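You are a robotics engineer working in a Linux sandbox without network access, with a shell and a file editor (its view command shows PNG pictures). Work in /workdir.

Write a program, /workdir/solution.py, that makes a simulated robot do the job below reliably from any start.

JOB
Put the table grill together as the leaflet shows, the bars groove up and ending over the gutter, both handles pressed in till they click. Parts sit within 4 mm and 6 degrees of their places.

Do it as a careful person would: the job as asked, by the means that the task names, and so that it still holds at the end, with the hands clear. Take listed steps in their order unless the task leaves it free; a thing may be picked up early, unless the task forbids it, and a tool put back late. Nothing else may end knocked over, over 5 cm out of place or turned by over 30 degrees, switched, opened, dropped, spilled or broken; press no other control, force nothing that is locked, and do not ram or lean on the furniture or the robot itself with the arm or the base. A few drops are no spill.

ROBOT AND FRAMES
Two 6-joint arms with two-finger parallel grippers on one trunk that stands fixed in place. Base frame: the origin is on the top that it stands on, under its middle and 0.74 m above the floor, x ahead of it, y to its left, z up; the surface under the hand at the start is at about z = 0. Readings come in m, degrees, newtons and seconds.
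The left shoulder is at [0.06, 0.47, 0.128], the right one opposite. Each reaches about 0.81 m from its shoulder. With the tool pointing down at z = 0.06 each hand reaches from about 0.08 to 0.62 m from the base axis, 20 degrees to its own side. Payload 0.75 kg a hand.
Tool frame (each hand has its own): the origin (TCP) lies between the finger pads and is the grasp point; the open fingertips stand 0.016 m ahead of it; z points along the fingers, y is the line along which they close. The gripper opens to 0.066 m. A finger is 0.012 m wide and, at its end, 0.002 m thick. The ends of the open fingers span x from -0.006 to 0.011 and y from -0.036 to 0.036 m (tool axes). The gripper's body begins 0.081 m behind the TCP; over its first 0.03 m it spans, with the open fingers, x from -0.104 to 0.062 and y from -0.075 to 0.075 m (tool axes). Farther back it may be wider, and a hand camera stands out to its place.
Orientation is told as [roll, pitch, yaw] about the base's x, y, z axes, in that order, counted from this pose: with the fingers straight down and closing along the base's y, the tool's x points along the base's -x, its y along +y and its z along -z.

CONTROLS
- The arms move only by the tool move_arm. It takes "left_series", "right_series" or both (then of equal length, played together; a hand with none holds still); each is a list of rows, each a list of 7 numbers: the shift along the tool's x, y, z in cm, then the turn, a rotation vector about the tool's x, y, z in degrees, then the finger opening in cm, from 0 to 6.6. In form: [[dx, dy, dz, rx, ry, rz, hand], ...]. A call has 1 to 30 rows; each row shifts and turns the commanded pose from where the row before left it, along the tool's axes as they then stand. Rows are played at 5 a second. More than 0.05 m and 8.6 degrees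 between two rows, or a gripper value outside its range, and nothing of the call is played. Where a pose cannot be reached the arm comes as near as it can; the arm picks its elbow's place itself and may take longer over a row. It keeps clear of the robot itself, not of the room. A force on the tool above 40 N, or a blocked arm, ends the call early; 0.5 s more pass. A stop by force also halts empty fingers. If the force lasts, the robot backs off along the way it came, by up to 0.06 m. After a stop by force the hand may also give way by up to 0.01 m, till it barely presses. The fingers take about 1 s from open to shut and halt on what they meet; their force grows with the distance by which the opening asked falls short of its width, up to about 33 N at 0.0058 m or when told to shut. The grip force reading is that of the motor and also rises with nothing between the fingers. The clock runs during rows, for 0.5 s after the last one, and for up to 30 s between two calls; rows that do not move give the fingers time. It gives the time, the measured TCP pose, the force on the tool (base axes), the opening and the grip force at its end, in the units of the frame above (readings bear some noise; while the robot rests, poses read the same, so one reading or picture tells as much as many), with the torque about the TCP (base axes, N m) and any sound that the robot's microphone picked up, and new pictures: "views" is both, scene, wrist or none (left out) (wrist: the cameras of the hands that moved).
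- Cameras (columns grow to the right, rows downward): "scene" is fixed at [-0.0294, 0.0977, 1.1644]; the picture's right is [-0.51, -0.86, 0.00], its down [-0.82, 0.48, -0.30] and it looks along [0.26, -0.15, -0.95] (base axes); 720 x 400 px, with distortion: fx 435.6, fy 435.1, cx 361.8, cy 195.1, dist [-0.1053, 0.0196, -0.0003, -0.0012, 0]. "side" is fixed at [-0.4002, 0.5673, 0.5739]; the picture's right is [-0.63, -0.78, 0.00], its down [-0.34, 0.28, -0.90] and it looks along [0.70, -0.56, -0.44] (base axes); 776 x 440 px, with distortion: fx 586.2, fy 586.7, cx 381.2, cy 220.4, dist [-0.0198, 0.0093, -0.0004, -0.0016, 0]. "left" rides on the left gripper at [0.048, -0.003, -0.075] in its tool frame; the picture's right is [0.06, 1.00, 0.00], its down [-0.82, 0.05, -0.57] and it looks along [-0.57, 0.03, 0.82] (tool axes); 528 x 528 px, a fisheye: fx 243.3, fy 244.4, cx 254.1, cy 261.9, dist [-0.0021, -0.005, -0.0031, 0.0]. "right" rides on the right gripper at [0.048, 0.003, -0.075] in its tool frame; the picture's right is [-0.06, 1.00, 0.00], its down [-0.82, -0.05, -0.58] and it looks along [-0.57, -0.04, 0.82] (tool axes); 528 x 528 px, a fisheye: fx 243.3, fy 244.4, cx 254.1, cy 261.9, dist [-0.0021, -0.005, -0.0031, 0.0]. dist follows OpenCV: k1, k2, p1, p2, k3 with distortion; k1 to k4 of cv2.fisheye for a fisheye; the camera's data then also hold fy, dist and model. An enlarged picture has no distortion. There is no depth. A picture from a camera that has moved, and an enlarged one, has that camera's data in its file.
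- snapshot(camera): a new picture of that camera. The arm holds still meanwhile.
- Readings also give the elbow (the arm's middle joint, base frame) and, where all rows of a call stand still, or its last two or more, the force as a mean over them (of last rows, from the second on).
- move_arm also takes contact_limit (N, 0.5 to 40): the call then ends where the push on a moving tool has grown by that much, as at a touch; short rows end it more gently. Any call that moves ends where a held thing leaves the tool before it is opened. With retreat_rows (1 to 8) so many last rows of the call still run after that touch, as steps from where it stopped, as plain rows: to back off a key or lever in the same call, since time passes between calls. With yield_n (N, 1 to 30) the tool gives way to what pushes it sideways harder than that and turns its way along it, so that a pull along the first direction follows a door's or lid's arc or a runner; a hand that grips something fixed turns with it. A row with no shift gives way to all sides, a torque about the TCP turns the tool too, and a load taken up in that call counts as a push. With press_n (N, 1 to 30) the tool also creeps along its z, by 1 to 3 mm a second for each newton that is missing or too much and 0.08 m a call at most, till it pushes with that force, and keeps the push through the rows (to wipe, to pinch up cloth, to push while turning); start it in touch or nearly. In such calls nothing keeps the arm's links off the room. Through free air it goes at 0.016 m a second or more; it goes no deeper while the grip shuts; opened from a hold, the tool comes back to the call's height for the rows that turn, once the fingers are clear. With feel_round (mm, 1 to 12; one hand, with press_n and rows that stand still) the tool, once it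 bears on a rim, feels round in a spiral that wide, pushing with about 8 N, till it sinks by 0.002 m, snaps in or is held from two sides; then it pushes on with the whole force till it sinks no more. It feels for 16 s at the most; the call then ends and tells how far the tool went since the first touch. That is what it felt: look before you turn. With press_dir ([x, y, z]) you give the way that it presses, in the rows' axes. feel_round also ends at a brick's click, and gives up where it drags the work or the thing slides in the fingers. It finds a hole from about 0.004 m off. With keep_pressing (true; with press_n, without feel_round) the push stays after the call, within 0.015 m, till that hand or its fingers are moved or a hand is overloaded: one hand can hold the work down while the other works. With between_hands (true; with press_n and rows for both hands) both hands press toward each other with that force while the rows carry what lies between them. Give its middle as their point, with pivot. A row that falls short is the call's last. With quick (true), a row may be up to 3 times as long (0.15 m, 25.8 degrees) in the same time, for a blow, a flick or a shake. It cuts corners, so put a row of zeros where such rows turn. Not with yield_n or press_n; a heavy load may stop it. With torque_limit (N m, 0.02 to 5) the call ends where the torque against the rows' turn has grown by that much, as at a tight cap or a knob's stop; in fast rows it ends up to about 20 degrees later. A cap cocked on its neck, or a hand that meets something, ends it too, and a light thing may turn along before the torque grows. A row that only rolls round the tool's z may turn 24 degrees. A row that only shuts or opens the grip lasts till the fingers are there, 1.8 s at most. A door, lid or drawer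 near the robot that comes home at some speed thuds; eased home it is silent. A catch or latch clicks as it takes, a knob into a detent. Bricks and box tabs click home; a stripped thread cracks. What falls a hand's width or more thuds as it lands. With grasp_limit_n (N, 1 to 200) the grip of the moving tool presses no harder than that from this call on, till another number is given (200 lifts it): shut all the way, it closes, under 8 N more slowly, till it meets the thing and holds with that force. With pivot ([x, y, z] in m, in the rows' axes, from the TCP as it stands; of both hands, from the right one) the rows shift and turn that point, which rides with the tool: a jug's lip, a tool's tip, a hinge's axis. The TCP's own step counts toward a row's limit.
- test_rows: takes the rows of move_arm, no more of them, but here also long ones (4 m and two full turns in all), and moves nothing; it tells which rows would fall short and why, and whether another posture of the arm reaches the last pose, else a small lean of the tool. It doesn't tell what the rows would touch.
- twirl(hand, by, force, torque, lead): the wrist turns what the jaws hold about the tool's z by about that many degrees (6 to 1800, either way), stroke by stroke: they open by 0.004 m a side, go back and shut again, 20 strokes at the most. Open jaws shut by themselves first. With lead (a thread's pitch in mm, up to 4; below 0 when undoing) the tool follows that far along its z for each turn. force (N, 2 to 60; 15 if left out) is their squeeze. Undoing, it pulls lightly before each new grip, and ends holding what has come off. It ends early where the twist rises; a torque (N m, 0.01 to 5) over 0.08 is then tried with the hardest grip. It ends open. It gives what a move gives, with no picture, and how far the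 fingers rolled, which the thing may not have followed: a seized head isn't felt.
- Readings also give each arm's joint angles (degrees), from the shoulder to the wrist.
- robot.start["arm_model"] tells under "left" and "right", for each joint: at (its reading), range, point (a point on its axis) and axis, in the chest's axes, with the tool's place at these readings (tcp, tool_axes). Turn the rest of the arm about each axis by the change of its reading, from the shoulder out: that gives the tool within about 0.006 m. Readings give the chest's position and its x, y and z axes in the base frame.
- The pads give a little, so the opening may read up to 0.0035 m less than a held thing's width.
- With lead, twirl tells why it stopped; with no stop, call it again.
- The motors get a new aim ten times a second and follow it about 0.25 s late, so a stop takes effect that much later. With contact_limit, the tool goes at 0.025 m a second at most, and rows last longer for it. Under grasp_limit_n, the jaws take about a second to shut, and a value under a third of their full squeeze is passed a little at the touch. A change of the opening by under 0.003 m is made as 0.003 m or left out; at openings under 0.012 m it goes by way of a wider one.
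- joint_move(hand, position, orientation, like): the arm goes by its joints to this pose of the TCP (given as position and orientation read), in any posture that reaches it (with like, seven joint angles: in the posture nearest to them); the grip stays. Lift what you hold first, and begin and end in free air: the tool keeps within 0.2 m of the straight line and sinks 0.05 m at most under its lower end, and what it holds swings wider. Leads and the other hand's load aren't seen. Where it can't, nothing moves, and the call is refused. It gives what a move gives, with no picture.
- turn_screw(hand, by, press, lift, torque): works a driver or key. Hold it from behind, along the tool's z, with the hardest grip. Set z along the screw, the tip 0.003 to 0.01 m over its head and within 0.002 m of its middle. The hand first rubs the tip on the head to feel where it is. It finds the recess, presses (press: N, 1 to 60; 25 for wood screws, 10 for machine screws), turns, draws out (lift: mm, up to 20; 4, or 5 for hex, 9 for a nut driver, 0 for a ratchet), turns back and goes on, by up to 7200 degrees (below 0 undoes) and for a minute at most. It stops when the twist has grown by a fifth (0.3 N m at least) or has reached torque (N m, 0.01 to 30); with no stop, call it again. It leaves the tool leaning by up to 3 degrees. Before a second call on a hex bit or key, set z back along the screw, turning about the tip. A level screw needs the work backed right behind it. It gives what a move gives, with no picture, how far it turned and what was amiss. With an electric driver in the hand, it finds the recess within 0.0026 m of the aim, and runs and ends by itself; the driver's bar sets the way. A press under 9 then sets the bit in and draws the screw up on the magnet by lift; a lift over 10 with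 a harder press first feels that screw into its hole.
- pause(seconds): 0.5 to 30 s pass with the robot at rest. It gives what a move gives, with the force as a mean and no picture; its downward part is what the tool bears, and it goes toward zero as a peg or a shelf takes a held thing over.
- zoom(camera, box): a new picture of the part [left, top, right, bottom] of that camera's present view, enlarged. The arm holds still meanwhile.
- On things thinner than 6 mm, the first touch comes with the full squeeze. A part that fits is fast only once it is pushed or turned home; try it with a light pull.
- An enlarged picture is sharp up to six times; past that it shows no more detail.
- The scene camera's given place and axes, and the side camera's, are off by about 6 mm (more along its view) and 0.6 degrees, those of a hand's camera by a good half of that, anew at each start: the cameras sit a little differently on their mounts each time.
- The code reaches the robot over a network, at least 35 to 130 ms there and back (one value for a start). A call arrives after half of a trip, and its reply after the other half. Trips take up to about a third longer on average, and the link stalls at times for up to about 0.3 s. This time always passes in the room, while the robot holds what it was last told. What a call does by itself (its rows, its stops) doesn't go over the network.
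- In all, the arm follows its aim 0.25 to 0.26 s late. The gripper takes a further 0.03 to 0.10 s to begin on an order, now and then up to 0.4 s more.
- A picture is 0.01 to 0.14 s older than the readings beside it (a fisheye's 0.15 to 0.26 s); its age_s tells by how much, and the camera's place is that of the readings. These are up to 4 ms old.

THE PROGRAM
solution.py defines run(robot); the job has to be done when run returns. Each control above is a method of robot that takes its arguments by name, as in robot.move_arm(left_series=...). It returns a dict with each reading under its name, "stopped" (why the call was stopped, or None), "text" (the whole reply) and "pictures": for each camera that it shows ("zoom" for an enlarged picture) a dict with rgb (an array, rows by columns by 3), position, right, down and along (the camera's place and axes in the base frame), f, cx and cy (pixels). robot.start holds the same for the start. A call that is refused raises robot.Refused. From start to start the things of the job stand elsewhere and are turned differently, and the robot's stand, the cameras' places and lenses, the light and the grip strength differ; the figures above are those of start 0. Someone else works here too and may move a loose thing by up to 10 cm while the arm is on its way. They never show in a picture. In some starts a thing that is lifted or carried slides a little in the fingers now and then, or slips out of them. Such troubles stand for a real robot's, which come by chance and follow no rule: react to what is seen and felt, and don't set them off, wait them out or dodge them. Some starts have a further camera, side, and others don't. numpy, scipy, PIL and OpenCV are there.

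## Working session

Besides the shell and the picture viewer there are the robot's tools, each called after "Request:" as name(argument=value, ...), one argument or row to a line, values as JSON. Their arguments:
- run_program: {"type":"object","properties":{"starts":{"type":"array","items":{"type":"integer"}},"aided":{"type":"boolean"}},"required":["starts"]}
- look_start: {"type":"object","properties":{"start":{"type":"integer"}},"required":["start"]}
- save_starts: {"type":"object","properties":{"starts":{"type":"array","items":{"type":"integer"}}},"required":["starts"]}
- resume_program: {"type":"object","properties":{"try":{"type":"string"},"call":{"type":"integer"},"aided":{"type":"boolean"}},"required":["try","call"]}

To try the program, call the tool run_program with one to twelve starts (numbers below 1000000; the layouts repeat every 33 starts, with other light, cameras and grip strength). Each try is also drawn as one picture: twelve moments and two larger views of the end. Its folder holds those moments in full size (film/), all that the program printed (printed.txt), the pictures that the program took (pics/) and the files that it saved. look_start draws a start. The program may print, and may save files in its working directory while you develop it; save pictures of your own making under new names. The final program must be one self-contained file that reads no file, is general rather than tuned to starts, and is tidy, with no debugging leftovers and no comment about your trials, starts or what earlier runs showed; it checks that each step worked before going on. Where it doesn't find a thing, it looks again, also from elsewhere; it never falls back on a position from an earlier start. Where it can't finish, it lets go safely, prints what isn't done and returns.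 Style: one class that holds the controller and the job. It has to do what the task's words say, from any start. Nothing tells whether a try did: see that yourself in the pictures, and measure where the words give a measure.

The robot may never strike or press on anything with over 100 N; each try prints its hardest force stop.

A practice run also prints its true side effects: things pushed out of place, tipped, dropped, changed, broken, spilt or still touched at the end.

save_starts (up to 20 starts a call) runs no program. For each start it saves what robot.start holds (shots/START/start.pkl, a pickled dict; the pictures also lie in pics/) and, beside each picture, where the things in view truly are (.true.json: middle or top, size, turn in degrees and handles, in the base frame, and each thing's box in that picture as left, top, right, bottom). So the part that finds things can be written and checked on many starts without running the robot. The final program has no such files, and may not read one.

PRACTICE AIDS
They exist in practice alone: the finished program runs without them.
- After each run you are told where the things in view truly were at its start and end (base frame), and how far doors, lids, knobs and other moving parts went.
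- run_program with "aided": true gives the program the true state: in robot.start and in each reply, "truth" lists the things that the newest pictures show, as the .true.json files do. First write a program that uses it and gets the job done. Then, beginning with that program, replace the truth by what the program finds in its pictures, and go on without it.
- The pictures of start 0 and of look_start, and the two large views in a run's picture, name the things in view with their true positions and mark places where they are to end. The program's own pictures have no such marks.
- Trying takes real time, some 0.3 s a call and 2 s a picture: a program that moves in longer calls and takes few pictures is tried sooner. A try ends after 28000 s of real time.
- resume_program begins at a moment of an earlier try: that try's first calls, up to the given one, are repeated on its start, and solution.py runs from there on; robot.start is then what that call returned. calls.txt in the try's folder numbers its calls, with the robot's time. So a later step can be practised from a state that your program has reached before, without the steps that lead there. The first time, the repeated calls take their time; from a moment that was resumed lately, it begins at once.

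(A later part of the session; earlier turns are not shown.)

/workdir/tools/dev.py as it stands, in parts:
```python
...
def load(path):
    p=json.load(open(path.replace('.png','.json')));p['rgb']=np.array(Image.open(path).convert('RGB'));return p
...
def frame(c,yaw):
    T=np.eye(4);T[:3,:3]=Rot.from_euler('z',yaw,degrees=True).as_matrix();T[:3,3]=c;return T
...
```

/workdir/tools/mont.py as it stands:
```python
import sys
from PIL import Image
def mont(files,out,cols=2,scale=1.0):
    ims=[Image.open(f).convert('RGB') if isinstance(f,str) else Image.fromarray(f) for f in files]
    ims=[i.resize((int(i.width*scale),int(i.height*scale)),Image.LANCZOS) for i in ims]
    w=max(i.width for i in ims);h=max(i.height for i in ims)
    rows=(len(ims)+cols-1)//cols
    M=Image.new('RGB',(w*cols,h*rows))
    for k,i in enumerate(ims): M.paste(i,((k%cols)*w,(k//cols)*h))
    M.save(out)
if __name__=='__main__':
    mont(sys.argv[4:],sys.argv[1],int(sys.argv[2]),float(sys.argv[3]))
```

```bash
cd /workdir
mkdir -p src; cat > src/a_geom.py <<'EOF'
import itertools
from types import SimpleNamespace as Record

import cv2
import numpy as np
from scipy.spatial import ConvexHull
from scipy.spatial.transform import Rotation

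MM = 1e-3
DEG = np.pi / 180
UP = np.array([0.0, 0.0, 1.0])
inv = np.linalg.inv
norm = np.linalg.norm


# ---------------------------------------------------------------- poses

def turn(vector):
    """Rotation matrix of a rotation vector."""
    return cv2.Rodrigues(np.asarray(vector, float))[0]


def turn_of(matrix):
    """Rotation vector of a rotation matrix."""
    return Rotation.from_matrix(matrix).as_rotvec()


def pose(position=(0, 0, 0), axes=np.eye(3)):
    T = np.eye(4)
    T[:3, :3], T[:3, 3] = axes, position
    return T


def spin(x=0.0, y=0.0, z=0.0):
    """Pose that only turns, by a rotation vector in degrees."""
    return pose(axes=turn(np.array([x, y, z]) * DEG))


def apply(T, points):
    return points @ T[:3, :3].T + T[:3, 3]


def nudged(T, twist):
    """T shifted by twist[:3] and turned about its own origin by twist[3:], both in outer axes."""
    return pose(T[:3, 3] + twist[:3], turn(twist[3:]) @ T[:3, :3])


def twist_between(A, B):
    """The twist with nudged(A, twist) == B."""
    return np.r_[B[:3, 3] - A[:3, 3], turn_of(B[:3, :3] @ A[:3, :3].T)]


def shifted(T, shift):
    return pose(T[:3, 3] + shift, T[:3, :3])


def spread(shift_mm, turn_deg, axes=np.eye(3)):
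    """Covariance of a twist from its deviations along the given axes."""
    deviations = np.r_[np.ones(3) * shift_mm * MM, np.ones(3) * turn_deg * DEG]
    B = np.kron(np.eye(2), axes)
    return B @ np.diag(deviations ** 2) @ B.T


def lever(arm):
    """Matrix that carries a twist from one point to the point `arm` away from it."""
    L = np.eye(6)
    L[:3, 3:] = np.cross(np.eye(3), arm).T
    return L


# ---------------------------------------------------------------- shapes (given in mm)

def box(x, y, z):
    return np.array(list(itertools.product(x, y, z)), float)


def prism(outline, axis, ends):
    return np.array([np.insert(np.asarray(p, float), axis, e) for p in outline for e in ends])


def circle(centre, radius, sides=20):
    angles = np.arange(sides) * 2 * np.pi / sides
    return np.column_stack([np.cos(angles), np.sin(angles)]) * radius + centre


def tray(x, y, z, wall, floor):
    """Open box with half-lengths x and y."""
    return ([box((-x, x), (-y, y), (z[0], z[0] + floor))]
            + [box((s * x, s * (x - wall)), (-y, y), z) for s in (-1, 1)]
            + [box((-x, x), (s * y, s * (y - wall)), z) for s in (-1, 1)])


def depth_inside(shape, points):
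    """How deep each point lies in the shape; negative outside."""
    heights = points @ shape.planes[:, :3].T + shape.planes[:, 3]
    return -np.maximum.reduceat(heights, shape.first, axis=-1).min(-1)


def make_shape(solids, rings=(), step=10.0):
    """Union of convex solids, with its edges cut into short pieces. Rings are drawn on its upward faces."""
    planes, first, pieces = [], [], []

    def add_edge(a, b, one, other):
        count = max(1, round(norm(b - a) / (step * MM)))
        for k in range(count):
            pieces.append([a + (b - a) * (k + 0.5) / count, (b - a) / count / 2, one, other])

    for corners in solids:
        hull = ConvexHull(corners * MM)
        first.append(sum(map(len, planes)))
        planes.append(np.unique(hull.equations.round(7), axis=0))
        for face, neighbours in enumerate(hull.neighbors):
            for k, other in enumerate(neighbours):
                normals = hull.equations[[face, other], :3]
                if face < other and normals[0] @ normals[1] < 0.9999:
                    add_edge(*hull.points[np.delete(hull.simplices[face], k)], *normals)
    shape = Record(planes=np.vstack(planes), first=np.array(first), corners=np.vstack(solids) * MM)
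    mid, half, one, other = np.array(pieces).transpose(1, 0, 2)
    across = np.cross(half / norm(half, axis=1)[:, None], one)
    angles = (np.arange(24) + 0.5) * np.pi / 12
    around = mid + 0.2 * MM * (np.cos(angles)[:, None, None] * one + np.sin(angles)[:, None, None] * across)
    filled = (depth_inside(shape, around) > 0).sum(0)
    smooth = (one * other).sum(1) > 0.9
    real = (filled < 21) & ((filled != 12) | smooth)
    real &= ~np.triu(norm(mid[:, None] - mid, axis=2) < 0.3 * MM, 1).any(0)
    pieces = [piece for piece, keep in zip(pieces, real) if keep]
    for centre, radius, height in rings:
        outline = np.insert(circle(centre, radius, 12 if radius > 8 else 8), 2, height, axis=1) * MM
        middle = outline.mean(0)
        for a, b in zip(outline, np.roll(outline, 1, 0)):
            bulge = radius * MM / norm((a + b) / 2 - middle)
            pieces.append([middle + ((a + b) / 2 - middle) * (1 + 2 * bulge) / 3, (b - a) / 2, UP, UP])
    shape.mid, shape.half, shape.one, shape.other = np.array(pieces).transpose(1, 0, 2)
    bend = (shape.one * shape.other).sum(1)
    shape.smooth = (bend > 0.9) & (bend < 0.9999)
    shape.low, shape.high = shape.corners.min(0), shape.corners.max(0)
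    return shape


def hidden_by(shape, eye, points):
    """Which points the shape hides from the eye (all in the shape's frame)."""
    hidden = np.zeros(len(points), bool)
    rays = points - eye
    with np.errstate(divide="ignore", invalid="ignore"):
        a, b = (shape.low - eye) / rays, (shape.high - eye) / rays
        enter, leave = np.minimum(a, b).max(1), np.maximum(a, b).min(1)
        near = np.flatnonzero((enter < leave) & (enter < 1) & (leave > 0))
        height = shape.planes[:, :3] @ eye + shape.planes[:, 3] + 0.15 * MM
        slope = rays[near] @ shape.planes[:, :3].T
        cross = -height / slope
    if len(near):
        enter = np.maximum.reduceat(np.where(slope < 0, cross, 0), shape.first, axis=1)
        leave = np.minimum.reduceat(np.where(slope >= 0, cross, 1), shape.first, axis=1)
        hidden[near] = (enter < np.minimum(leave, 1)).any(1)
    return hidden


# ---------------------------------------------------------------- pictures

def make_view(picture):
    """A picture with its camera's nominal pose and a logarithmic copy, in which edges are sought."""
    u, _, vt = np.linalg.svd(np.column_stack([picture["right"], picture["down"], picture["along"]]))
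    rgb = np.asarray(picture["rgb"])
    return Record(rgb=rgb, log=cv2.GaussianBlur(np.log(rgb.astype(np.float32) + 16), (0, 0), 0.6),
                  T=pose(picture["position"], u @ vt), f=np.array([picture["f"], picture.get("fy", picture["f"])]),
                  centre=np.array([picture["cx"], picture["cy"]]), dist=picture.get("dist"),
                  fisheye=picture.get("model") == "fisheye", size=np.array(rgb.shape[1::-1]))


def project(view, points):
    """Pixels of points given in the camera's frame."""
    xy, z = points[..., :2], points[..., 2:]
    if view.fisheye:
        r = norm(xy, axis=-1, keepdims=True) + 1e-12
        angle = np.minimum(np.arctan2(r, z), 1.6)
        xy = xy / r * angle * np.polyval([*view.dist[::-1], 1], angle ** 2)
    else:
        xy = xy / np.maximum(z, 1e-3)
        if view.dist is not None:
            k1, k2, p1, p2, k3 = view.dist
            xy = np.clip(xy, -1.5, 1.5)
            r2 = (xy ** 2).sum(-1, keepdims=True)
            slant = np.array([p2, p1])
            xy = xy * (np.polyval([k3, k2, k1, 1], r2) + 2 * (xy @ slant)[..., None]) + slant * r2
    return xy * view.f + view.centre


def in_view(view, pixels, margin=4):
    inside = ((pixels > margin) & (pixels < view.size - 1 - margin)).all(-1)
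    if view.fisheye:
        inside &= norm(pixels - view.centre, axis=-1) < view.size[0] / 2 - margin
    return inside


def sample(image, pixels):
    pixels = pixels.astype(np.float32)
    return cv2.remap(image, pixels[..., 0], pixels[..., 1], cv2.INTER_LINEAR, borderMode=cv2.BORDER_REPLICATE)


def visible_edges(view, camera, shape, T, blockers=()):
    """Indices of the shape's edge pieces that the camera sees; blockers are further (shape, pose) pairs."""
    eye = apply(inv(T), camera[:3, 3])
    rays = eye - shape.mid
    facing = (rays * shape.one).sum(1) > 0, (rays * shape.other).sum(1) > 0
    seen = np.where(shape.smooth, facing[0] ^ facing[1], facing[0] | facing[1])
    seen &= in_view(view, project(view, apply(inv(camera) @ T, shape.mid)))
    index = np.flatnonzero(seen)
    for blocker, B in [(shape, T), *blockers]:
        into = inv(B) @ T
        ends = np.vstack([shape.mid[index] + k * shape.half[index] for k in (-0.7, 0.7)])
        hidden = hidden_by(blocker, apply(into, eye), apply(into, ends))
        index = index[~hidden.reshape(2, -1).any(0)]
    return index


def measure_edges(view, camera, mid, half, origin, covariance, most=5):
    """Seeks picture edges across each model piece, as far as the pose's covariance asks.

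    Gives how each piece moves in the picture with a twist of the model about origin, and the offsets and
    strengths of the edges found.
    """
    into = inv(camera)
    centre = project(view, apply(into, mid))
    along = (project(view, apply(into, mid + half)) - project(view, apply(into, mid - half))) / 2
    length = norm(along, axis=1) + 1e-9
    normal = along[:, ::-1] * [1, -1] / length[:, None]
    push = np.column_stack([((project(view, apply(into, mid + e * 1e-5)) - centre) * normal).sum(1)
                            for e in np.eye(3)]) / 1e-5
    jacobian = np.hstack([push, np.cross(mid - origin, push)])
    reach = np.clip(3 * np.sqrt(((jacobian @ covariance) * jacobian).sum(1)) + 2.5, 0, 70)
    steps = np.arange(-int(reach.max()) - 3, int(reach.max()) + 4)
    line = centre[:, None] + normal[:, None] * steps[:, None]
    profile = np.mean([sample(view.log, line + k * along[:, None]) for k in np.linspace(-0.8, 0.8, 7)], axis=0)
    slope = norm(profile[:, 2:] - profile[:, :-2], axis=2) / 2
    before, here, after = slope[:, :-2], slope[:, 1:-1], slope[:, 2:]
    offsets = steps[2:-2] + 0.5 * (after - before) / np.maximum(2 * here - before - after, 1e-6)
    peak = (here >= before) & (here > after) & (np.abs(offsets) < reach[:, None]) & in_view(view, line[:, 2:-2], 2)
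    strength = np.where(peak, here ** 2 / (here ** 2 + 0.03 ** 2), 0)
    order = np.argsort(-np.where(peak, here * np.exp(-(offsets / reach[:, None]) ** 2), 0), axis=1)[:, :most]
    strength = np.take_along_axis(strength, order, 1)
    offsets = np.where(strength > 0, np.take_along_axis(offsets, order, 1), 0)
    return Record(jacobian=jacobian, offsets=offsets, strength=strength, weight=np.minimum(length / 4, 1),
                  centre=centre, normal=normal)


def agree(found, twists, blur):
    """For each twist and piece: how well a found edge lies under the piece, and that edge's offset."""
    miss = found.offsets - (twists @ found.jacobian.T)[..., None]
    fit = found.strength * np.exp(-0.5 * (miss / blur) ** 2)
    return fit.max(-1), (fit * found.offsets).sum(-1) / (fit.sum(-1) + 1e-12)


def solve_edges(found, mean, covariance, tries, rng):
    """The twist that lays most pieces on found edges, under a Gaussian prior; and its information matrix."""
    J, prior = found.jacobian, inv(covariance)
    width = max(np.sqrt(((J @ covariance) * J).sum(1).mean()), 0.8)
    twists = rng.multivariate_normal(mean, covariance, 8 * tries, method="cholesky")
    twists[0] = 0
    blurs = np.geomspace(np.clip(width / 3, 0.9, 6), 0.7, 9)
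    for k, blur in enumerate(blurs):
        fit, target = agree(found, twists, blur)
        merit = 0.6 * fit @ found.weight - 0.5 * (((twists - mean) @ prior) * (twists - mean)).sum(1)
        keep = np.argsort(-merit)[:tries if k < 6 else 4]
        trust = 0.6 * found.weight * fit[keep] / (fit[keep] + 0.3) / blur ** 2
        information = (trust[:, None] * J.T) @ J
        twists = np.linalg.solve(information + prior, ((trust * target[keep]) @ J + prior @ mean)[..., None])[..., 0]
    return twists[0], information[0]


def fit_pose(sights, T, covariance, tries=48, guess=None):
    """Fits the pose T of a rigid group to pictures.

    sights are (view, camera pose, [(shape, pose in the group)], blockers). The covariance is that of T.
    Gives the pose, what the pictures tell about it, the share of the pieces that lie on edges and their number.
    """
    rng = np.random.default_rng(0)
    current, search = (T if guess is None else guess), covariance
    result = Record(T=current, information=np.zeros((6, 6)), support=0.0, count=0)
    for count in (tries, max(tries // 2, 1), 1):
        batches = []
        for view, camera, members, blockers in sights:
            placed = [(shape, current @ M) for shape, M in members]
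            mids, halves = [], []
            for k, (shape, P) in enumerate(placed):
                index = visible_edges(view, camera, shape, P, placed[:k] + placed[k + 1:] + list(blockers))
                mids.append(apply(P, shape.mid[index]))
                halves.append(shape.half[index] @ P[:3, :3].T)
            if sum(map(len, mids)):
                batches.append(measure_edges(view, camera, np.vstack(mids), np.vstack(halves), current[:3, 3], search))
        if not batches:
            return result
        found = Record(**{name: np.concatenate([getattr(b, name) for b in batches]) for name in vars(batches[0])})
        twist, information = solve_edges(found, twist_between(current, T), covariance, count, rng, search)
        current = nudged(current, twist)
        search = inv(inv(covariance) + information / 30)
        fit = agree(found, twist, 0.9)[0]
        result = Record(T=current, information=information, count=found.weight.sum(), found=found,
                        support=fit @ found.weight / (found.weight.sum() + 1e-9))
    return result
EOF
python3 - <<'EOF'
import re
s=open('/workdir/src/a_geom.py').read()
s=s.replace("def solve_edges(found, mean, covariance, tries, rng):","def solve_edges(found, mean, covariance, search, tries, rng):")
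s=s.replace("((J @ covariance) * J).sum(1).mean()), 0.8)\n    twists = rng.multivariate_normal(mean, covariance, 8 * tries, method=\"cholesky\")","((J @ search) * J).sum(1).mean()), 0.8)\n    twists = rng.multivariate_normal(np.zeros(6), search, 8 * tries, method=\"cholesky\")")
s=s.replace("covariance, count, rng, search)","covariance, search, count, rng)")
open('/workdir/src/a_geom.py','w').write(s)
EOF
cat > tools/models0.py <<'EOF'
import sys;sys.path.insert(0,'/workdir/src')
from a_geom import *
FB=dict(L=125,W=79,z0=22,H=95,wall=3,floor=3,lugx=143,lugy=40,lugz0=60,lugz1=88,hx=134,hy=28,hr=3.2,sy=55,sg=3,st=3,sx=114,sz0=50,sz1=101,sfz=78,
  px=102,py0=10,py1=62,pw=4,pz=29,bx=50,bw=8,by=117,bz0=52,bz1=55,bl=3,blz=63,cx=95,cy=102,cr=23,cri=20,cz0=14,cz1=24,lx0=108,lx1=124,ly0=62,ly1=77,ldx=8,ldy=6)
def firebox(p):
    g=Record(**p);S=tray(g.L,g.W,(g.z0,g.H),g.wall,g.floor);R=[]
    for s in(-1,1):
        S.append(box((s*g.L,s*g.lugx),(-g.lugy,g.lugy),(g.lugz0,g.lugz1)))
        S.append(box((s*g.px,s*(g.px+g.pw)),(-g.py1-g.pw,g.py1+g.pw),(g.z0+1,g.pz)))
        S.append(box((-g.px,g.px),(s*g.py1,s*(g.py1+g.pw)),(g.z0+1,g.pz)))
        S.append(box((s*g.bx-g.bw,s*g.bx+g.bw),(-g.W,-g.by),(g.bz0,g.bz1)))
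        S.append(box((s*g.bx-g.bw,s*g.bx+g.bw),(-g.by+g.bl,-g.by),(g.bz0,g.blz)))
        for t in(-1,1):
            R.append(((s*g.hx,t*g.hy),g.hr,g.lugz1))
            for u in(-1,1): S.append(box((s*g.sx,s*(g.L-g.wall)),(t*g.sy+u*g.sg,t*g.sy+u*(g.sg+g.st)),(g.sz0,g.sz1)))
            S.append(box((s*g.sx,s*(g.L-g.wall)),(t*g.sy-g.sg,t*g.sy+g.sg),(g.sfz-3,g.sfz)))
            top=box((s*g.lx0,s*g.lx1),(t*g.ly0,t*g.ly1),(g.z0,));S.append(np.vstack([top,top+[s*g.ldx,t*g.ldy,-g.z0]]))
    S.append(box((-g.px,g.px),(-g.py0,g.py0),(g.z0+1,g.pz)))
    S.append(prism(circle((g.cx,-g.cy),g.cr),2,(g.cz0,g.cz1)));R.append(((g.cx,-g.cy),g.cri,g.cz1))
    return S,R
def draw(view,camera,shape,T,im=None,scale=1,blockers=(),col=(0,255,0),gamma=0.6):
    if im is None: im=cv2.resize((255*(view.rgb/255.)**gamma).astype(np.uint8),None,fx=scale,fy=scale,interpolation=cv2.INTER_CUBIC)
    i=visible_edges(view,camera,shape,T,blockers);M=inv(camera)@T
    a=project(view,apply(M,shape.mid[i]-0.6*shape.half[i]));b=project(view,apply(M,shape.mid[i]+0.6*shape.half[i]))
    for p,q in zip((a+.5)*scale-.5,(b+.5)*scale-.5): cv2.line(im,tuple(np.round(p*16).astype(int)),tuple(np.round(q*16).astype(int)),col,1,cv2.LINE_AA,4)
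    return im
def closeups(name):
    import glob,pickle
    out=[]
    for f in sorted(glob.glob('/workdir/runs/00[56]_start*/log.pkl')):
        d=pickle.load(open(f,'rb'))
        for c,t,q in d['close']:
            if name in t['name']: out.append((f.split('/')[-2],c,t,make_view(q)))
    return out
EOF
python3 - <<'EOF'
import sys,time;sys.path.insert(0,'/workdir/tools')
from models0 import *
from mont import mont
t0=time.time();sh=make_shape(*firebox(FB));print(len(sh.mid),len(sh.planes),time.time()-t0)
ims=[]
for run,c,t,v in closeups('firebox'):
    T=pose([*t['centre'][:2],0])@spin(z=t['yaw'])@pose([0,0.021,0])
    t0=time.time()
    C=lever(T[:3,3]-v.T[:3,3])@spread(7,0.6)@lever(T[:3,3]-v.T[:3,3]).T
    r=fit_pose([(v,v.T,[(sh,np.eye(4))],[])],T,C,tries=200)
    print(run,c,t['yaw'],round(r.support,2),round(r.count),np.round(twist_between(T,r.T)/np.r_[[MM]*3,[DEG]*3],1),round(time.time()-t0,2))
    if c=='side': ims.append(draw(v,v.T,sh,r.T))
mont([ims[i] for i in (0,1,2,4,5,8)],'/tmp/a.png',2)
EOF
```

```text
1100 214 0.24589037895202637
005_start0 scene 10.0 0.68 543 [ 2.9 -1.1  7.4 -0.8 -0.6 -0.4] 0.55
005_start0 side 10.0 0.53 427 [ 7.1  4.   3.8 -0.4 -0.6 -0.2] 0.28
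005_start2 scene -178.0 0.7 527 [ 0.8 -8.3 -9.1 -0.5 -0.7 -0.6] 0.39
005_start2 side -178.0 0.57 369 [-1.2  3.3 -5.5 -0.   0.1 -0.5] 0.24
006_start1 scene 178.0 0.67 546 [ 9.1  9.6 11.1  0.6 -0.6  0.1] 0.42
006_start1 side 178.0 0.37 481 [  7.6  -0.6 -14.3   0.2   0.4   0.6] 0.35
006_start12 scene 1.0 0.66 520 [ 0.5  8.3 11.4 -0.   0.3 -0.3] 0.41
006_start12 side 1.0 0.51 397 [  1.5 -10.6   4.3  -0.8  -0.1   0.3] 0.25
006_start13 scene -96.0 0.71 578 [ 6.7  4.7 -4.6  0.  -0.6 -0.5] 0.47
006_start13 side -96.0 0.17 473 [-0.9  0.4 -2.8  0.   0.4  0.3] 0.32
006_start19 scene 88.0 0.69 547 [-11.1   7.1  -0.9   0.9   0.4   0.2] 0.4
006_start19 side 88.0 0.46 414 [-15.2  -0.1  -9.7   0.2  -0.1  -0.4] 0.28
006_start3 scene -97.0 0.63 576 [ -0.2  10.9 -10.2   0.5   0.2   0.5] 0.44
006_start3 side -97.0 0.44 501 [ -2.4   9.1 -17.4   0.7   0.    0.5] 0.32
006_start4 scene -88.0 0.66 560 [24.2  4.   3.9 -0.3 -1.6  0.1] 0.44
006_start4 side -88.0 0.5 475 [-4.1  6.2 -0.6 -0.  -0.3 -0.5] 0.33
006_start5 scene -95.0 0.65 555 [ 2.7 -9.9 -6.8  0.1 -0.1 -0.2] 0.42
006_start5 side -95.0 0.46 522 [ 0.4  8.7 -2.1 -0.2  0.2  0.1] 0.37
```

View /tmp/a.png

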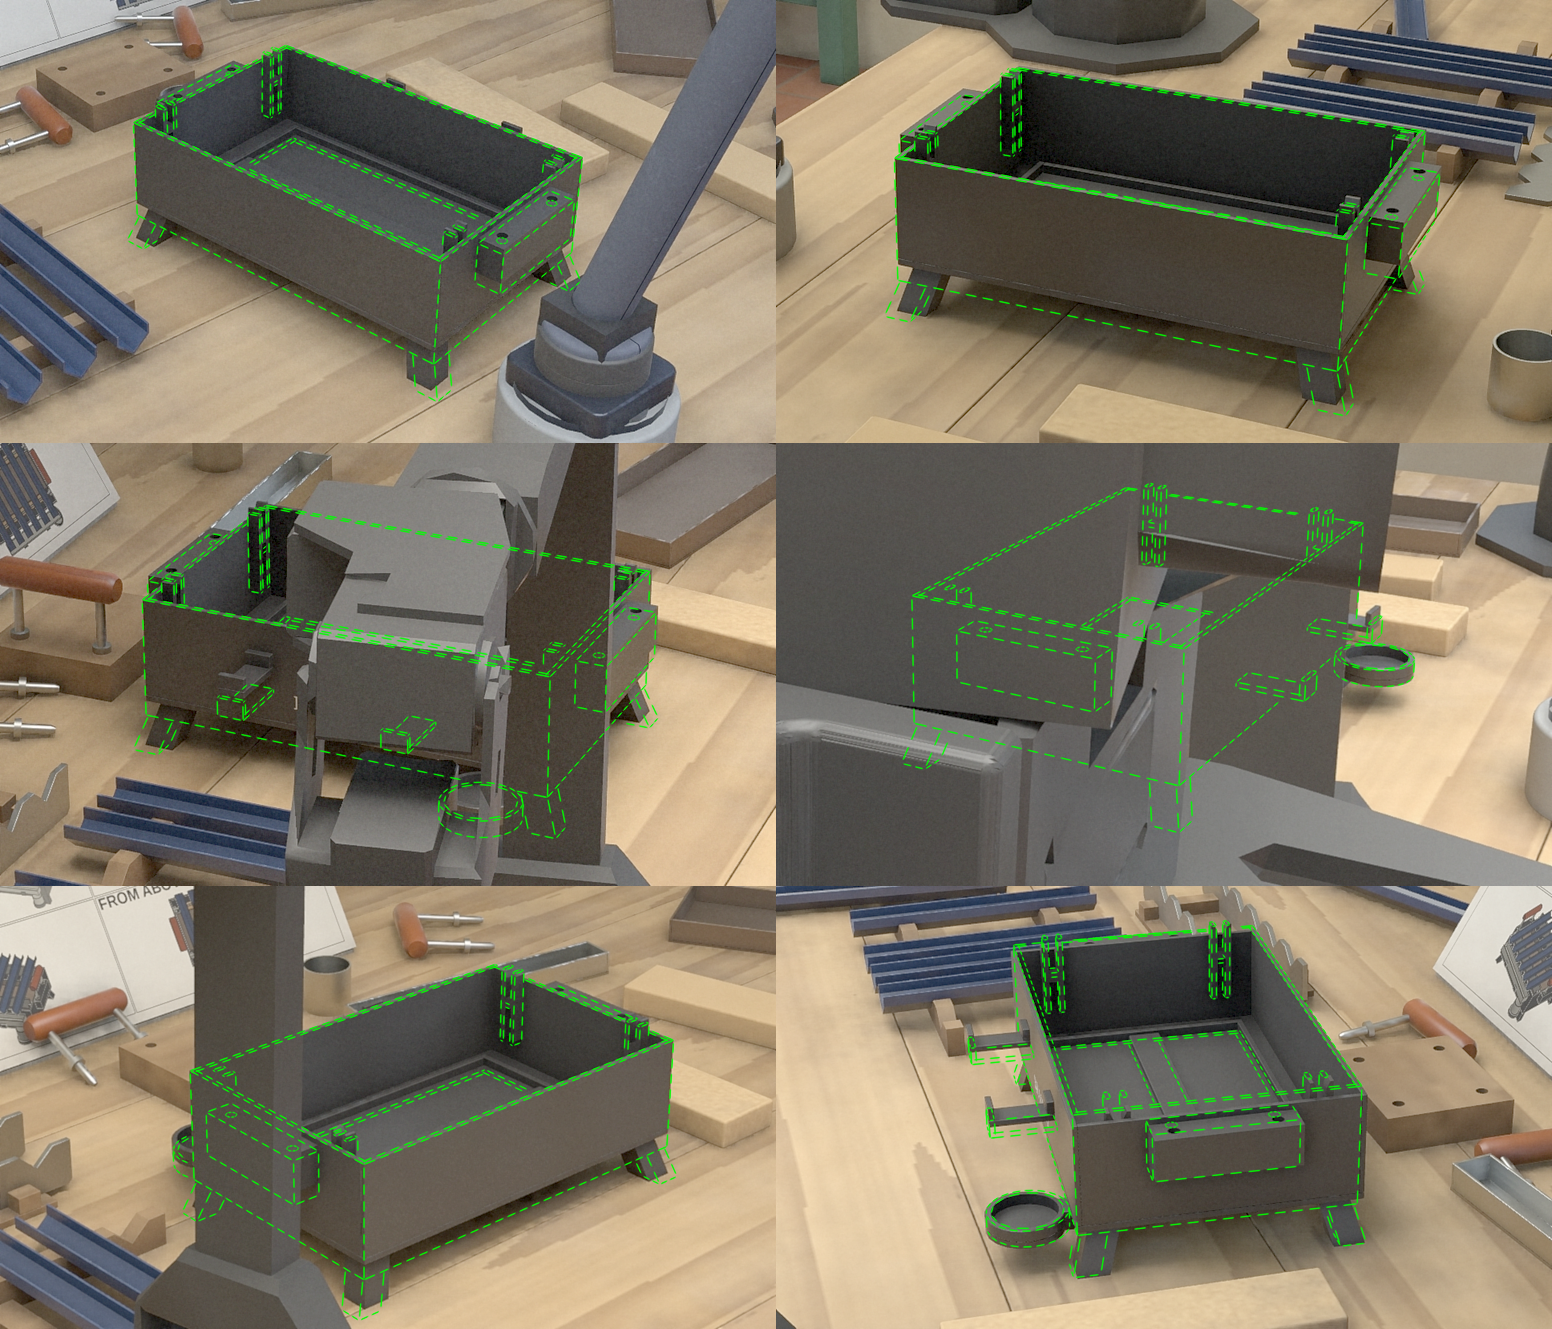

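```bash
cd /workdir; cat > tools/fitdims.py <<'EOF'
from models0 import *
from scipy.spatial import cKDTree
def refine(builder,p,views,names,rng_mm=3,iters=2,step=10,verbose=True,joint=True):
    """views: list of Record(view,T,C,blockers)"""
    for it in range(iters):
        sh=make_shape(*builder(p),step=step)
        D={}
        for n in names:
            q=dict(p);q[n]+=0.02;s2=make_shape(*builder(q),step=step)
            d,i=cKDTree(s2.mid).query(sh.mid);D[n]=np.where((d<0.06e-3)[:,None],(s2.mid[i]-sh.mid)/0.02,0)
        F=[]
        for w in views:
            v=w.view
            r=fit_pose([(v,v.T,[(sh,np.eye(4))],w.blockers)],w.T0,w.C,tries=48,guess=w.T);w.T=r.T;w.support=r.support
            i=visible_edges(v,v.T,sh,w.T,w.blockers)
            f=measure_edges(v,v.T,apply(w.T,sh.mid[i]),sh.half[i]@w.T[:3,:3].T,w.T[:3,3],spread(rng_mm/3,0.001),most=8)
            f.P=np.column_stack([((D[n][i]@w.T[:3,:3].T)*f.jacobian[:,:3]).sum(1) for n in names]);F.append(f)
        off=np.vstack([np.pad(f.offsets,((0,0),(0,8-f.offsets.shape[1]))) for f in F]);st=np.vstack([np.pad(f.strength,((0,0),(0,8-f.offsets.shape[1]))) for f in F])*np.concatenate([f.weight for f in F])[:,None];P=np.vstack([f.P for f in F])
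        x=np.zeros(len(names))
        for rep in range(2):
          for k,n in enumerate(names):
            m=np.abs(P[:,k])>0.1
            if m.sum()<3: continue
            vals=np.arange(-rng_mm,rng_mm+.01,0.05);base=P[m]@x-P[m,k]*x[k]
            sc=np.array([(st[m]*np.exp(-.5*((off[m]-(base+P[m,k]*a)[:,None])/0.7)**2)).max(1).sum() for a in vals])
            x[k]=vals[np.argmax(sc*(1-0.1*(vals/rng_mm)**2))]
        if joint:
            nv=len(F);J=np.zeros((len(P),len(names)+6*nv));J[:,:len(names)]=P;a=0;Pr=np.eye(J.shape[1])*1.0;mean=np.zeros(J.shape[1]);mean[:len(names)]=x
            for j,(f,w) in enumerate(zip(F,views)):
                s=slice(len(names)+6*j,len(names)+6*j+6);J[a:a+len(f.P),s]=f.jacobian;a+=len(f.P);Pr[s,s]=inv(w.C);mean[s]=twist_between(w.T,w.T0)
            z=np.r_[x,np.zeros(6*nv)]
            for _ in range(15):
                fit=st*np.exp(-.5*((off-(J@z)[:,None])/0.8)**2);tg=(fit*off).sum(1)/(fit.sum(1)+1e-12);tr=fit.max(1)/(fit.max(1)+.3)
                z=np.linalg.solve((J.T*tr)@J+Pr,J.T@(tr*tg)+Pr@mean)
            x=z[:len(names)]
            for j,w in enumerate(views): w.T=nudged(w.T,z[len(names)+6*j:][:6])
        for n,a in zip(names,x): p[n]=round(p[n]+float(a),2)
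        if verbose: print('support',round(np.mean([w.support for w in views]),3),flush=True)
    print({n:p[n] for n in names})
    return p
EOF
python3 - <<'EOF'
s=open('/workdir/tools/models0.py').read()
s=s.replace("        for t in(-1,1):\n            R.append","        S.append(box((s*g.bx-g.bw,s*g.bx+g.bw),(-g.W,-g.bi),(g.bz0,g.biz)))\n        for t in(-1,1):\n            R.append")
s=s.replace("ldx=8,ldy=6)","ldx=8,ldy=6,bi=84,biz=80)\nFB.update(z0=28,H=93,lugz1=89,lugz0=65,bz0=66,bz1=69,blz=77,pz=35,cz0=14,cz1=23,sz0=48,lx1=121,lx0=105,ly1=75,ly0=60)")
open('/workdir/tools/models0.py','w').write(s)
EOF
cat > /tmp/f1.py <<'EOF'
import sys,time,pickle;sys.path.insert(0,'/workdir/tools')
from fitdims import *
from mont import mont
p=dict(FB);sh=make_shape(*firebox(p));V=[]
for run,c,t,v in closeups('firebox'):
    T=pose([*t['centre'][:2],0])@spin(z=t['yaw'])@pose([0,0.023,0])
    C=lever(T[:3,3]-v.T[:3,3])@spread(7,0.6)@lever(T[:3,3]-v.T[:3,3]).T
    r=fit_pose([(v,v.T,[(sh,np.eye(4))],[])],T,C,tries=200)
    if r.support>0.4: V.append(Record(view=v,T0=T,T=r.T,C=C,blockers=[],c=c))
st,log=pickle.load(open('/workdir/runs/004_start0/log.pkl','rb'))
T=pose([0.232,-0.052,0])@spin(z=10)@pose([0,0.023,0])
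for h,Tc,r in log:
    if h and h in r.get('pictures',{}):
        v=make_view(r['pictures'][h]);L=lever(T[:3,3]-np.array(r[h+'_position']));C=L@spread(6,3)@L.T
        f=fit_pose([(v,v.T,[(sh,np.eye(4))],[])],T,C,tries=400)
        print(h,round(f.support,2),round(f.count),np.round(twist_between(T,f.T)[3:]/DEG,1))
        if f.support>0.42: V.append(Record(view=v,T0=f.T,T=f.T,C=spread(1.5,0.5),blockers=[],c=h))
names=[n for n in p if n not in('lugx','sz1')]
p=refine(firebox,p,V,names,rng_mm=6,iters=2)
p=refine(firebox,p,V,names,rng_mm=2,iters=2)
pickle.dump((p,V),open('/tmp/fb.pkl','wb'))
EOF
time python3 /tmp/f1.py
```

```text
right 0.54 416 [-1.3 -1.7  2.6]
right 0.68 417 [-2.7 -1.3  2.8]
right 0.64 472 [-0.1 -1.9  2.3]
right 0.62 561 [-0.9 -2.8  2.6]
right 0.42 401 [-1.1 -1.4  2.5]
right 0.55 469 [-0.2 -0.7  2. ]
right 0.55 466 [-0.9 -2.   2.2]
right 0.55 447 [-0.8 -0.9  2.5]
right 0.47 490 [-2.1 -2.2  2.9]
right 0.38 436 [-0.5 -1.6  3.1]
right 0.66 339 [-2.  -1.3  2.7]
right 0.22 371 [-2.6 -0.9  1.1]
right 0.55 508 [-1.7 -1.2  2.4]
right 0.62 444 [-2.1 -1.9  2.9]
right 0.55 318 [-1.6 -2.   2. ]
right 0.53 532 [-0.5 -1.7  3.2]
right 0.36 397 [-0.7 -1.5  3.3]
right 0.25 333 [-0.5  3.6 -2.6]
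right 0.53 496 [ 1.  -1.3  3.3]
right 0.61 453 [-0.6 -1.6  3.1]
right 0.52 454 [-0.7 -2.9  2.4]
right 0.45 483 [ 1.4 -3.1  2.1]
left 0.56 454 [-1.2  3.3 -0.9]
left 0.65 434 [-1.4  3.1 -1. ]
left 0.61 485 [-0.2  3.5 -1.6]
left 0.42 423 [-1.4  3.8 -0.6]
left 0.4 481 [ 1.3  3.2 -1.3]
left 0.36 462 [-2.2  2.3 -1.4]
left 0.6 484 [-4.2  2.6 -1.8]
left 0.66 429 [-1.4  2.6 -0.2]
left 0.51 392 [-0.8  4.1 -1.4]
left 0.32 501 [ 0.2  4.8 -1.9]
left 0.34 340 [-1.8  3.   0. ]
left 0.3 293 [-0.3  2.6  0.3]
left 0.52 422 [ 0.9  3.7 -1.7]
left 0.64 470 [-0.2  3.4 -1.2]
left 0.6 487 [-0.4  2.9 -0.8]
left 0.54 456 [-0.8  2.7 -0.5]
left 0.42 375 [-2.   3.4 -0.9]
left 0.28 376 [-1.   2.8 -0.3]
left 0.6 497 [-1.2  2.3 -1.3]
left 0.58 329 [-2.9  2.2 -1.7]
left 0.62 485 [-1.2  2.4 -1.2]
left 0.4 333 [-2.9  1.3 -0.3]
support 0.584
support 0.668
{'L': 124.8, 'W': 79.86, 'z0': 28.26, 'H': 91.84, 'wall': 2.75, 'floor': 3.0, 'lugy': 40.01, 'lugz0': 64.16, 'lugz1': 88.33, 'hx': 134.1, 'hy': 28.03, 'hr': 2.98, 'sy': 55.03, 'sg': 2.74, 'st': 3.95, 'sx': 115.03, 'sz0': 50.55, 'sfz': 78.07, 'px': 100.39, 'py0': 10.74, 'py1': 61.3, 'pw': 0.03, 'pz': 33.37, 'bx': 50.03, 'bw': 7.92, 'by': 116.89, 'bz0': 62.61, 'bz1': 65.75, 'bl': 3.1, 'blz': 73.83, 'cx': 96.27, 'cy': 104.38, 'cr': 21.7, 'cri': 21.62, 'cz0': 18.16, 'cz1': 18.23, 'lx0': 100.14, 'lx1': 118.08, 'ly0': 55.28, 'ly1': 73.2, 'ldx': 7.86, 'ldy': 7.68, 'bi': 84.55, 'biz': 73.77}
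support 0.672
support 0.673
{'L': 124.8, 'W': 79.86, 'z0': 28.29, 'H': 91.86, 'wall': 2.74, 'floor': 3.0, 'lugy': 40.01, 'lugz0': 64.19, 'lugz1': 88.35, 'hx': 134.11, 'hy': 28.04, 'hr': 2.97, 'sy': 55.01, 'sg': 2.76, 'st': 3.93, 'sx': 115.02, 'sz0': 50.57, 'sfz': 78.1, 'px': 100.22, 'py0': 10.73, 'py1': 61.35, 'pw': 0.2, 'pz': 33.37, 'bx': 50.03, 'bw': 7.92, 'by': 116.87, 'bz0': 62.65, 'bz1': 65.76, 'bl': 3.02, 'blz': 73.89, 'cx': 96.29, 'cy': 104.31, 'cr': 21.69, 'cri': 21.63, 'cz0': 18.15, 'cz1': 18.27, 'lx0': 100.16, 'lx1': 118.05, 'ly0': 55.11, 'ly1': 73.05, 'ldx': 7.86, 'ldy': 7.87, 'bi': 84.57, 'biz': 73.79}
real	1m54.237s
user	2m53.805s
sys	0m7.728s
```

```bash
cd /workdir; cat > /tmp/f2.py <<'EOF'
import sys,time,pickle;sys.path.insert(0,'/workdir/tools')
from fitdims import *
from dev import load,ortho,save
from mont import mont
p,V=pickle.load(open('/tmp/fb.pkl','rb'))
p.update(pw=4,px=101,py0=10,py1=62,pz=35,cz0=10,cz1=18,cri=18.7)
sh=make_shape(*firebox(p));ims=[]
for f,w in (('003_start0/pics/008_zoom.png',V[1]),('003_start0/pics/009_zoom.png',V[1]),('003_start0/pics/013_zoom.png',V[0]),('003_start0/pics/014_zoom.png',V[0])):
    v=make_view(load('runs/'+f));r=fit_pose([(v,v.T,[(sh,np.eye(4))],[])],w.T,spread(1,0.1));print(r.support)
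    ims.append(draw(v,v.T,sh,r.T,gamma=0.5,col=(0,150,0)))
w=[w for w in V if w.c=='side'][-1];print([w.c for w in V][:18])
a=draw(w.view,w.view.T,sh,w.T,scale=3,gamma=0.5,col=(0,150,0))
ims.append(a[350:790,500:1270]);ims.append(a[800:1240,500:1270])
mont(ims,'/tmp/a.png',2)
EOF
python3 /tmp/f2.py
```

```text
0.6737336295122517
0.654757170749247
0.6605489592637981
0.7554601911830394
['scene', 'side', 'scene', 'side', 'scene', 'side', 'scene', 'side', 'scene', 'scene', 'side', 'scene', 'side', 'scene', 'side', 'scene', 'side', 'right']
```

View /tmp/a.png

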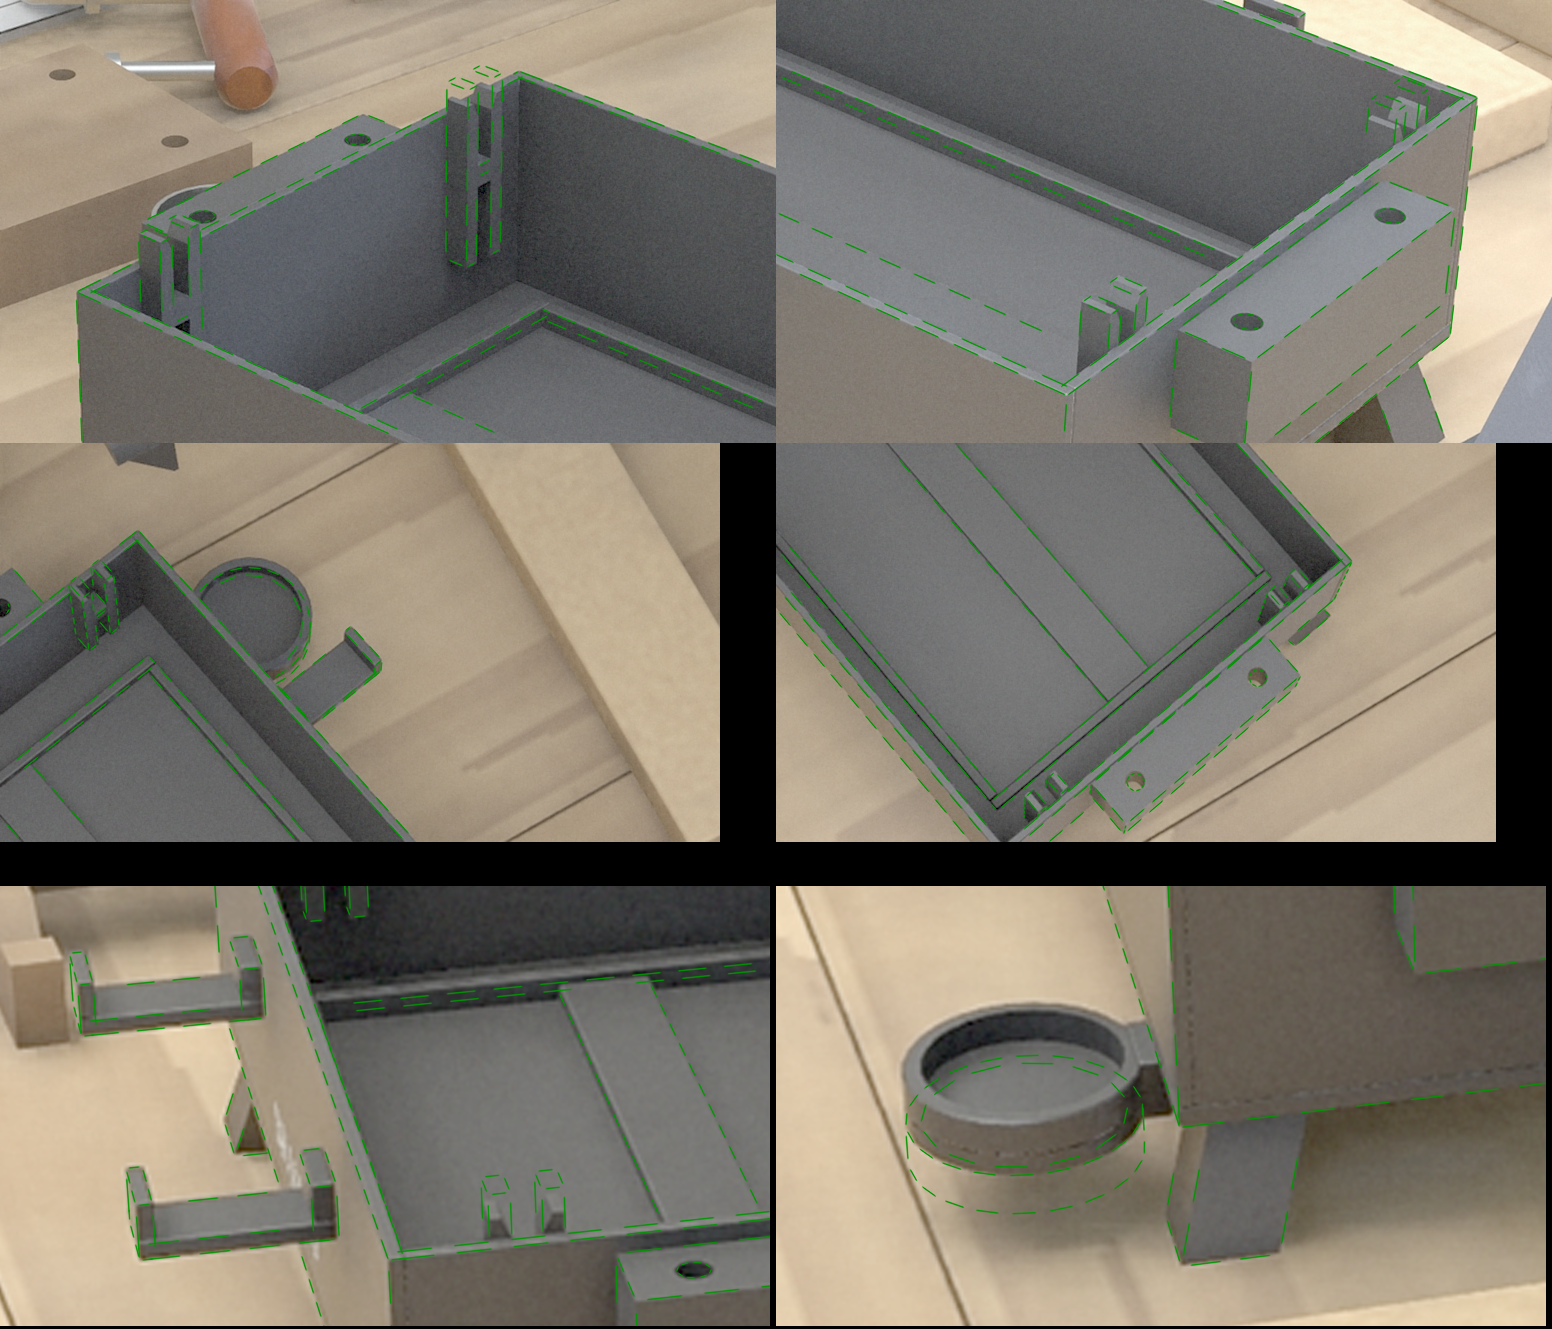

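```bash
cd /workdir; cat >> tools/models0.py <<'EOF'
def firebox(p):
    g=Record(**p);S=tray(g.L,g.W,(g.z0,g.H),g.wall,g.floor);R=[]
    for s in(-1,1):
        S.append(box((s*g.L,s*g.lugx),(-g.lugy,g.lugy),(g.lugz0,g.lugz1)))
        S.append(box((s*g.px,s*(g.px+g.pw)),(-g.py1-g.pw,g.py1+g.pw),(g.z0+1,g.pz)))
        S.append(box((-g.px,g.px),(s*g.py1,s*(g.py1+g.pw)),(g.z0+1,g.pz)))
        S.append(box((s*g.bx-g.bw,s*g.bx+g.bw),(-g.W,-g.by),(g.bz0,g.bz1)))
        S.append(box((s*g.bx-g.bw,s*g.bx+g.bw),(-g.by+g.bl,-g.by),(g.bz0,g.blz)))
        S.append(box((s*g.bx-g.bw,s*g.bx+g.bw),(-g.W,-g.bi),(g.bz0,g.blz)))
        for t in(-1,1):
            R.append(((s*g.hx,t*g.hy),g.hr,g.lugz1))
            top,fl=(g.sz1,g.sfz) if t>0 else (g.sz1b,g.sfzb)
            for u in(-1,1):
                y=lambda a:t*g.sy+u*a
                S.append(prism([(y(g.sg),g.sz0),(y(g.sg+g.st),g.sz0),(y(g.sg+g.st),top),(y(g.sg+g.chy),top),(y(g.sg),top-g.chz)],0,(s*g.sx,s*(g.L-g.wall))))
            S.append(box((s*g.sx,s*(g.L-g.wall)),(t*g.sy-g.sg,t*g.sy+g.sg),(fl-g.sft,fl)))
            top=box((s*g.lx0,s*g.lx1),(t*g.ly0,t*g.ly1),(g.z0,));S.append(np.vstack([top,top+[s*g.ldx,t*g.ldy,-g.z0]]))
    S.append(box((-g.px,g.px),(-g.py0,g.py0),(g.z0+1,g.pz0)))
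    S.append(prism(circle((g.cx,-g.cy),g.cr),2,(g.cz0,g.cz1)));R.append(((g.cx,-g.cy),g.cri,g.cz1));R.append(((g.cx,-g.cy),g.cri2,g.czf))
    return S,R
EOF
cat > /tmp/f3.py <<'EOF'
import sys,time,pickle;sys.path.insert(0,'/workdir/tools')
from fitdims import *
from dev import load,ortho,save
from mont import mont
p,V=pickle.load(open('/tmp/fb.pkl','rb'))
p.pop('biz');p.update(pw=4,px=101,py0=10,py1=62,pz=37,pz0=33.5,cz0=18,cz1=28.5,cri=19,cri2=19,czf=21,sz1b=95,sfz=83,sfzb=77,sft=3,chy=2,chz=4,cy=105,cr=22,cx=96)
sh=make_shape(*firebox(p));X=[]
for f,w in (('003_start0/pics/008_zoom.png',V[1]),('003_start0/pics/009_zoom.png',V[1]),('003_start0/pics/013_zoom.png',V[0]),('003_start0/pics/014_zoom.png',V[0]),('003_start0/pics/015_zoom.png',V[0])):
    v=make_view(load('runs/'+f));r=fit_pose([(v,v.T,[(sh,np.eye(4))],[])],w.T,spread(1,0.1));X.append(Record(view=v,T0=r.T,T=r.T,C=spread(1,.1),blockers=[],c='z'))
V=X+V[:17]+[w for w in V[17:] if w.support>0.66]
names=[n for n in p if n not in('lugx','czf','cri2','floor')]
p=refine(firebox,p,V,names,rng_mm=2.5,iters=3)
pickle.dump((p,V),open('/tmp/fb2.pkl','wb'))
sh=make_shape(*firebox(p));ims=[draw(w.view,w.view.T,sh,w.T,gamma=0.5,col=(0,150,0)) for w in V[:2]]
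w=[w for w in V if w.c=='side'][-1]
a=draw(w.view,w.view.T,sh,w.T,scale=3,gamma=0.5,col=(0,150,0))
ims.append(a[350:790,500:1270]);ims.append(a[800:1240,500:1270])
mont(ims,'/tmp/a.png',2)
EOF
OMP_NUM_THREADS=1 python3 /tmp/f3.py
```

```text
support 0.714
support 0.779
support 0.779
{'L': 124.87, 'W': 79.92, 'z0': 28.17, 'H': 91.8, 'wall': 2.79, 'lugy': 40.02, 'lugz0': 64.0, 'lugz1': 88.15, 'hx': 134.02, 'hy': 28.03, 'hr': 3.24, 'sy': 55.01, 'sg': 2.55, 'st': 4.13, 'sx': 114.95, 'sz0': 50.19, 'sz1': 101.15, 'sfz': 83.19, 'px': 100.77, 'py0': 9.21, 'py1': 61.54, 'pw': 3.93, 'pz': 38.15, 'bx': 50.07, 'bw': 7.96, 'by': 116.96, 'bz0': 62.43, 'bz1': 65.68, 'bl': 3.18, 'blz': 73.74, 'cx': 95.83, 'cy': 104.15, 'cr': 22.07, 'cri': 18.63, 'cz0': 18.08, 'cz1': 28.68, 'lx0': 99.99, 'lx1': 118.0, 'ly0': 55.14, 'ly1': 73.14, 'ldx': 7.99, 'ldy': 7.88, 'bi': 84.71, 'pz0': 36.03, 'sz1b': 96.17, 'sfzb': 78.16, 'sft': 6.0, 'chy': 1.86, 'chz': 4.36}
```

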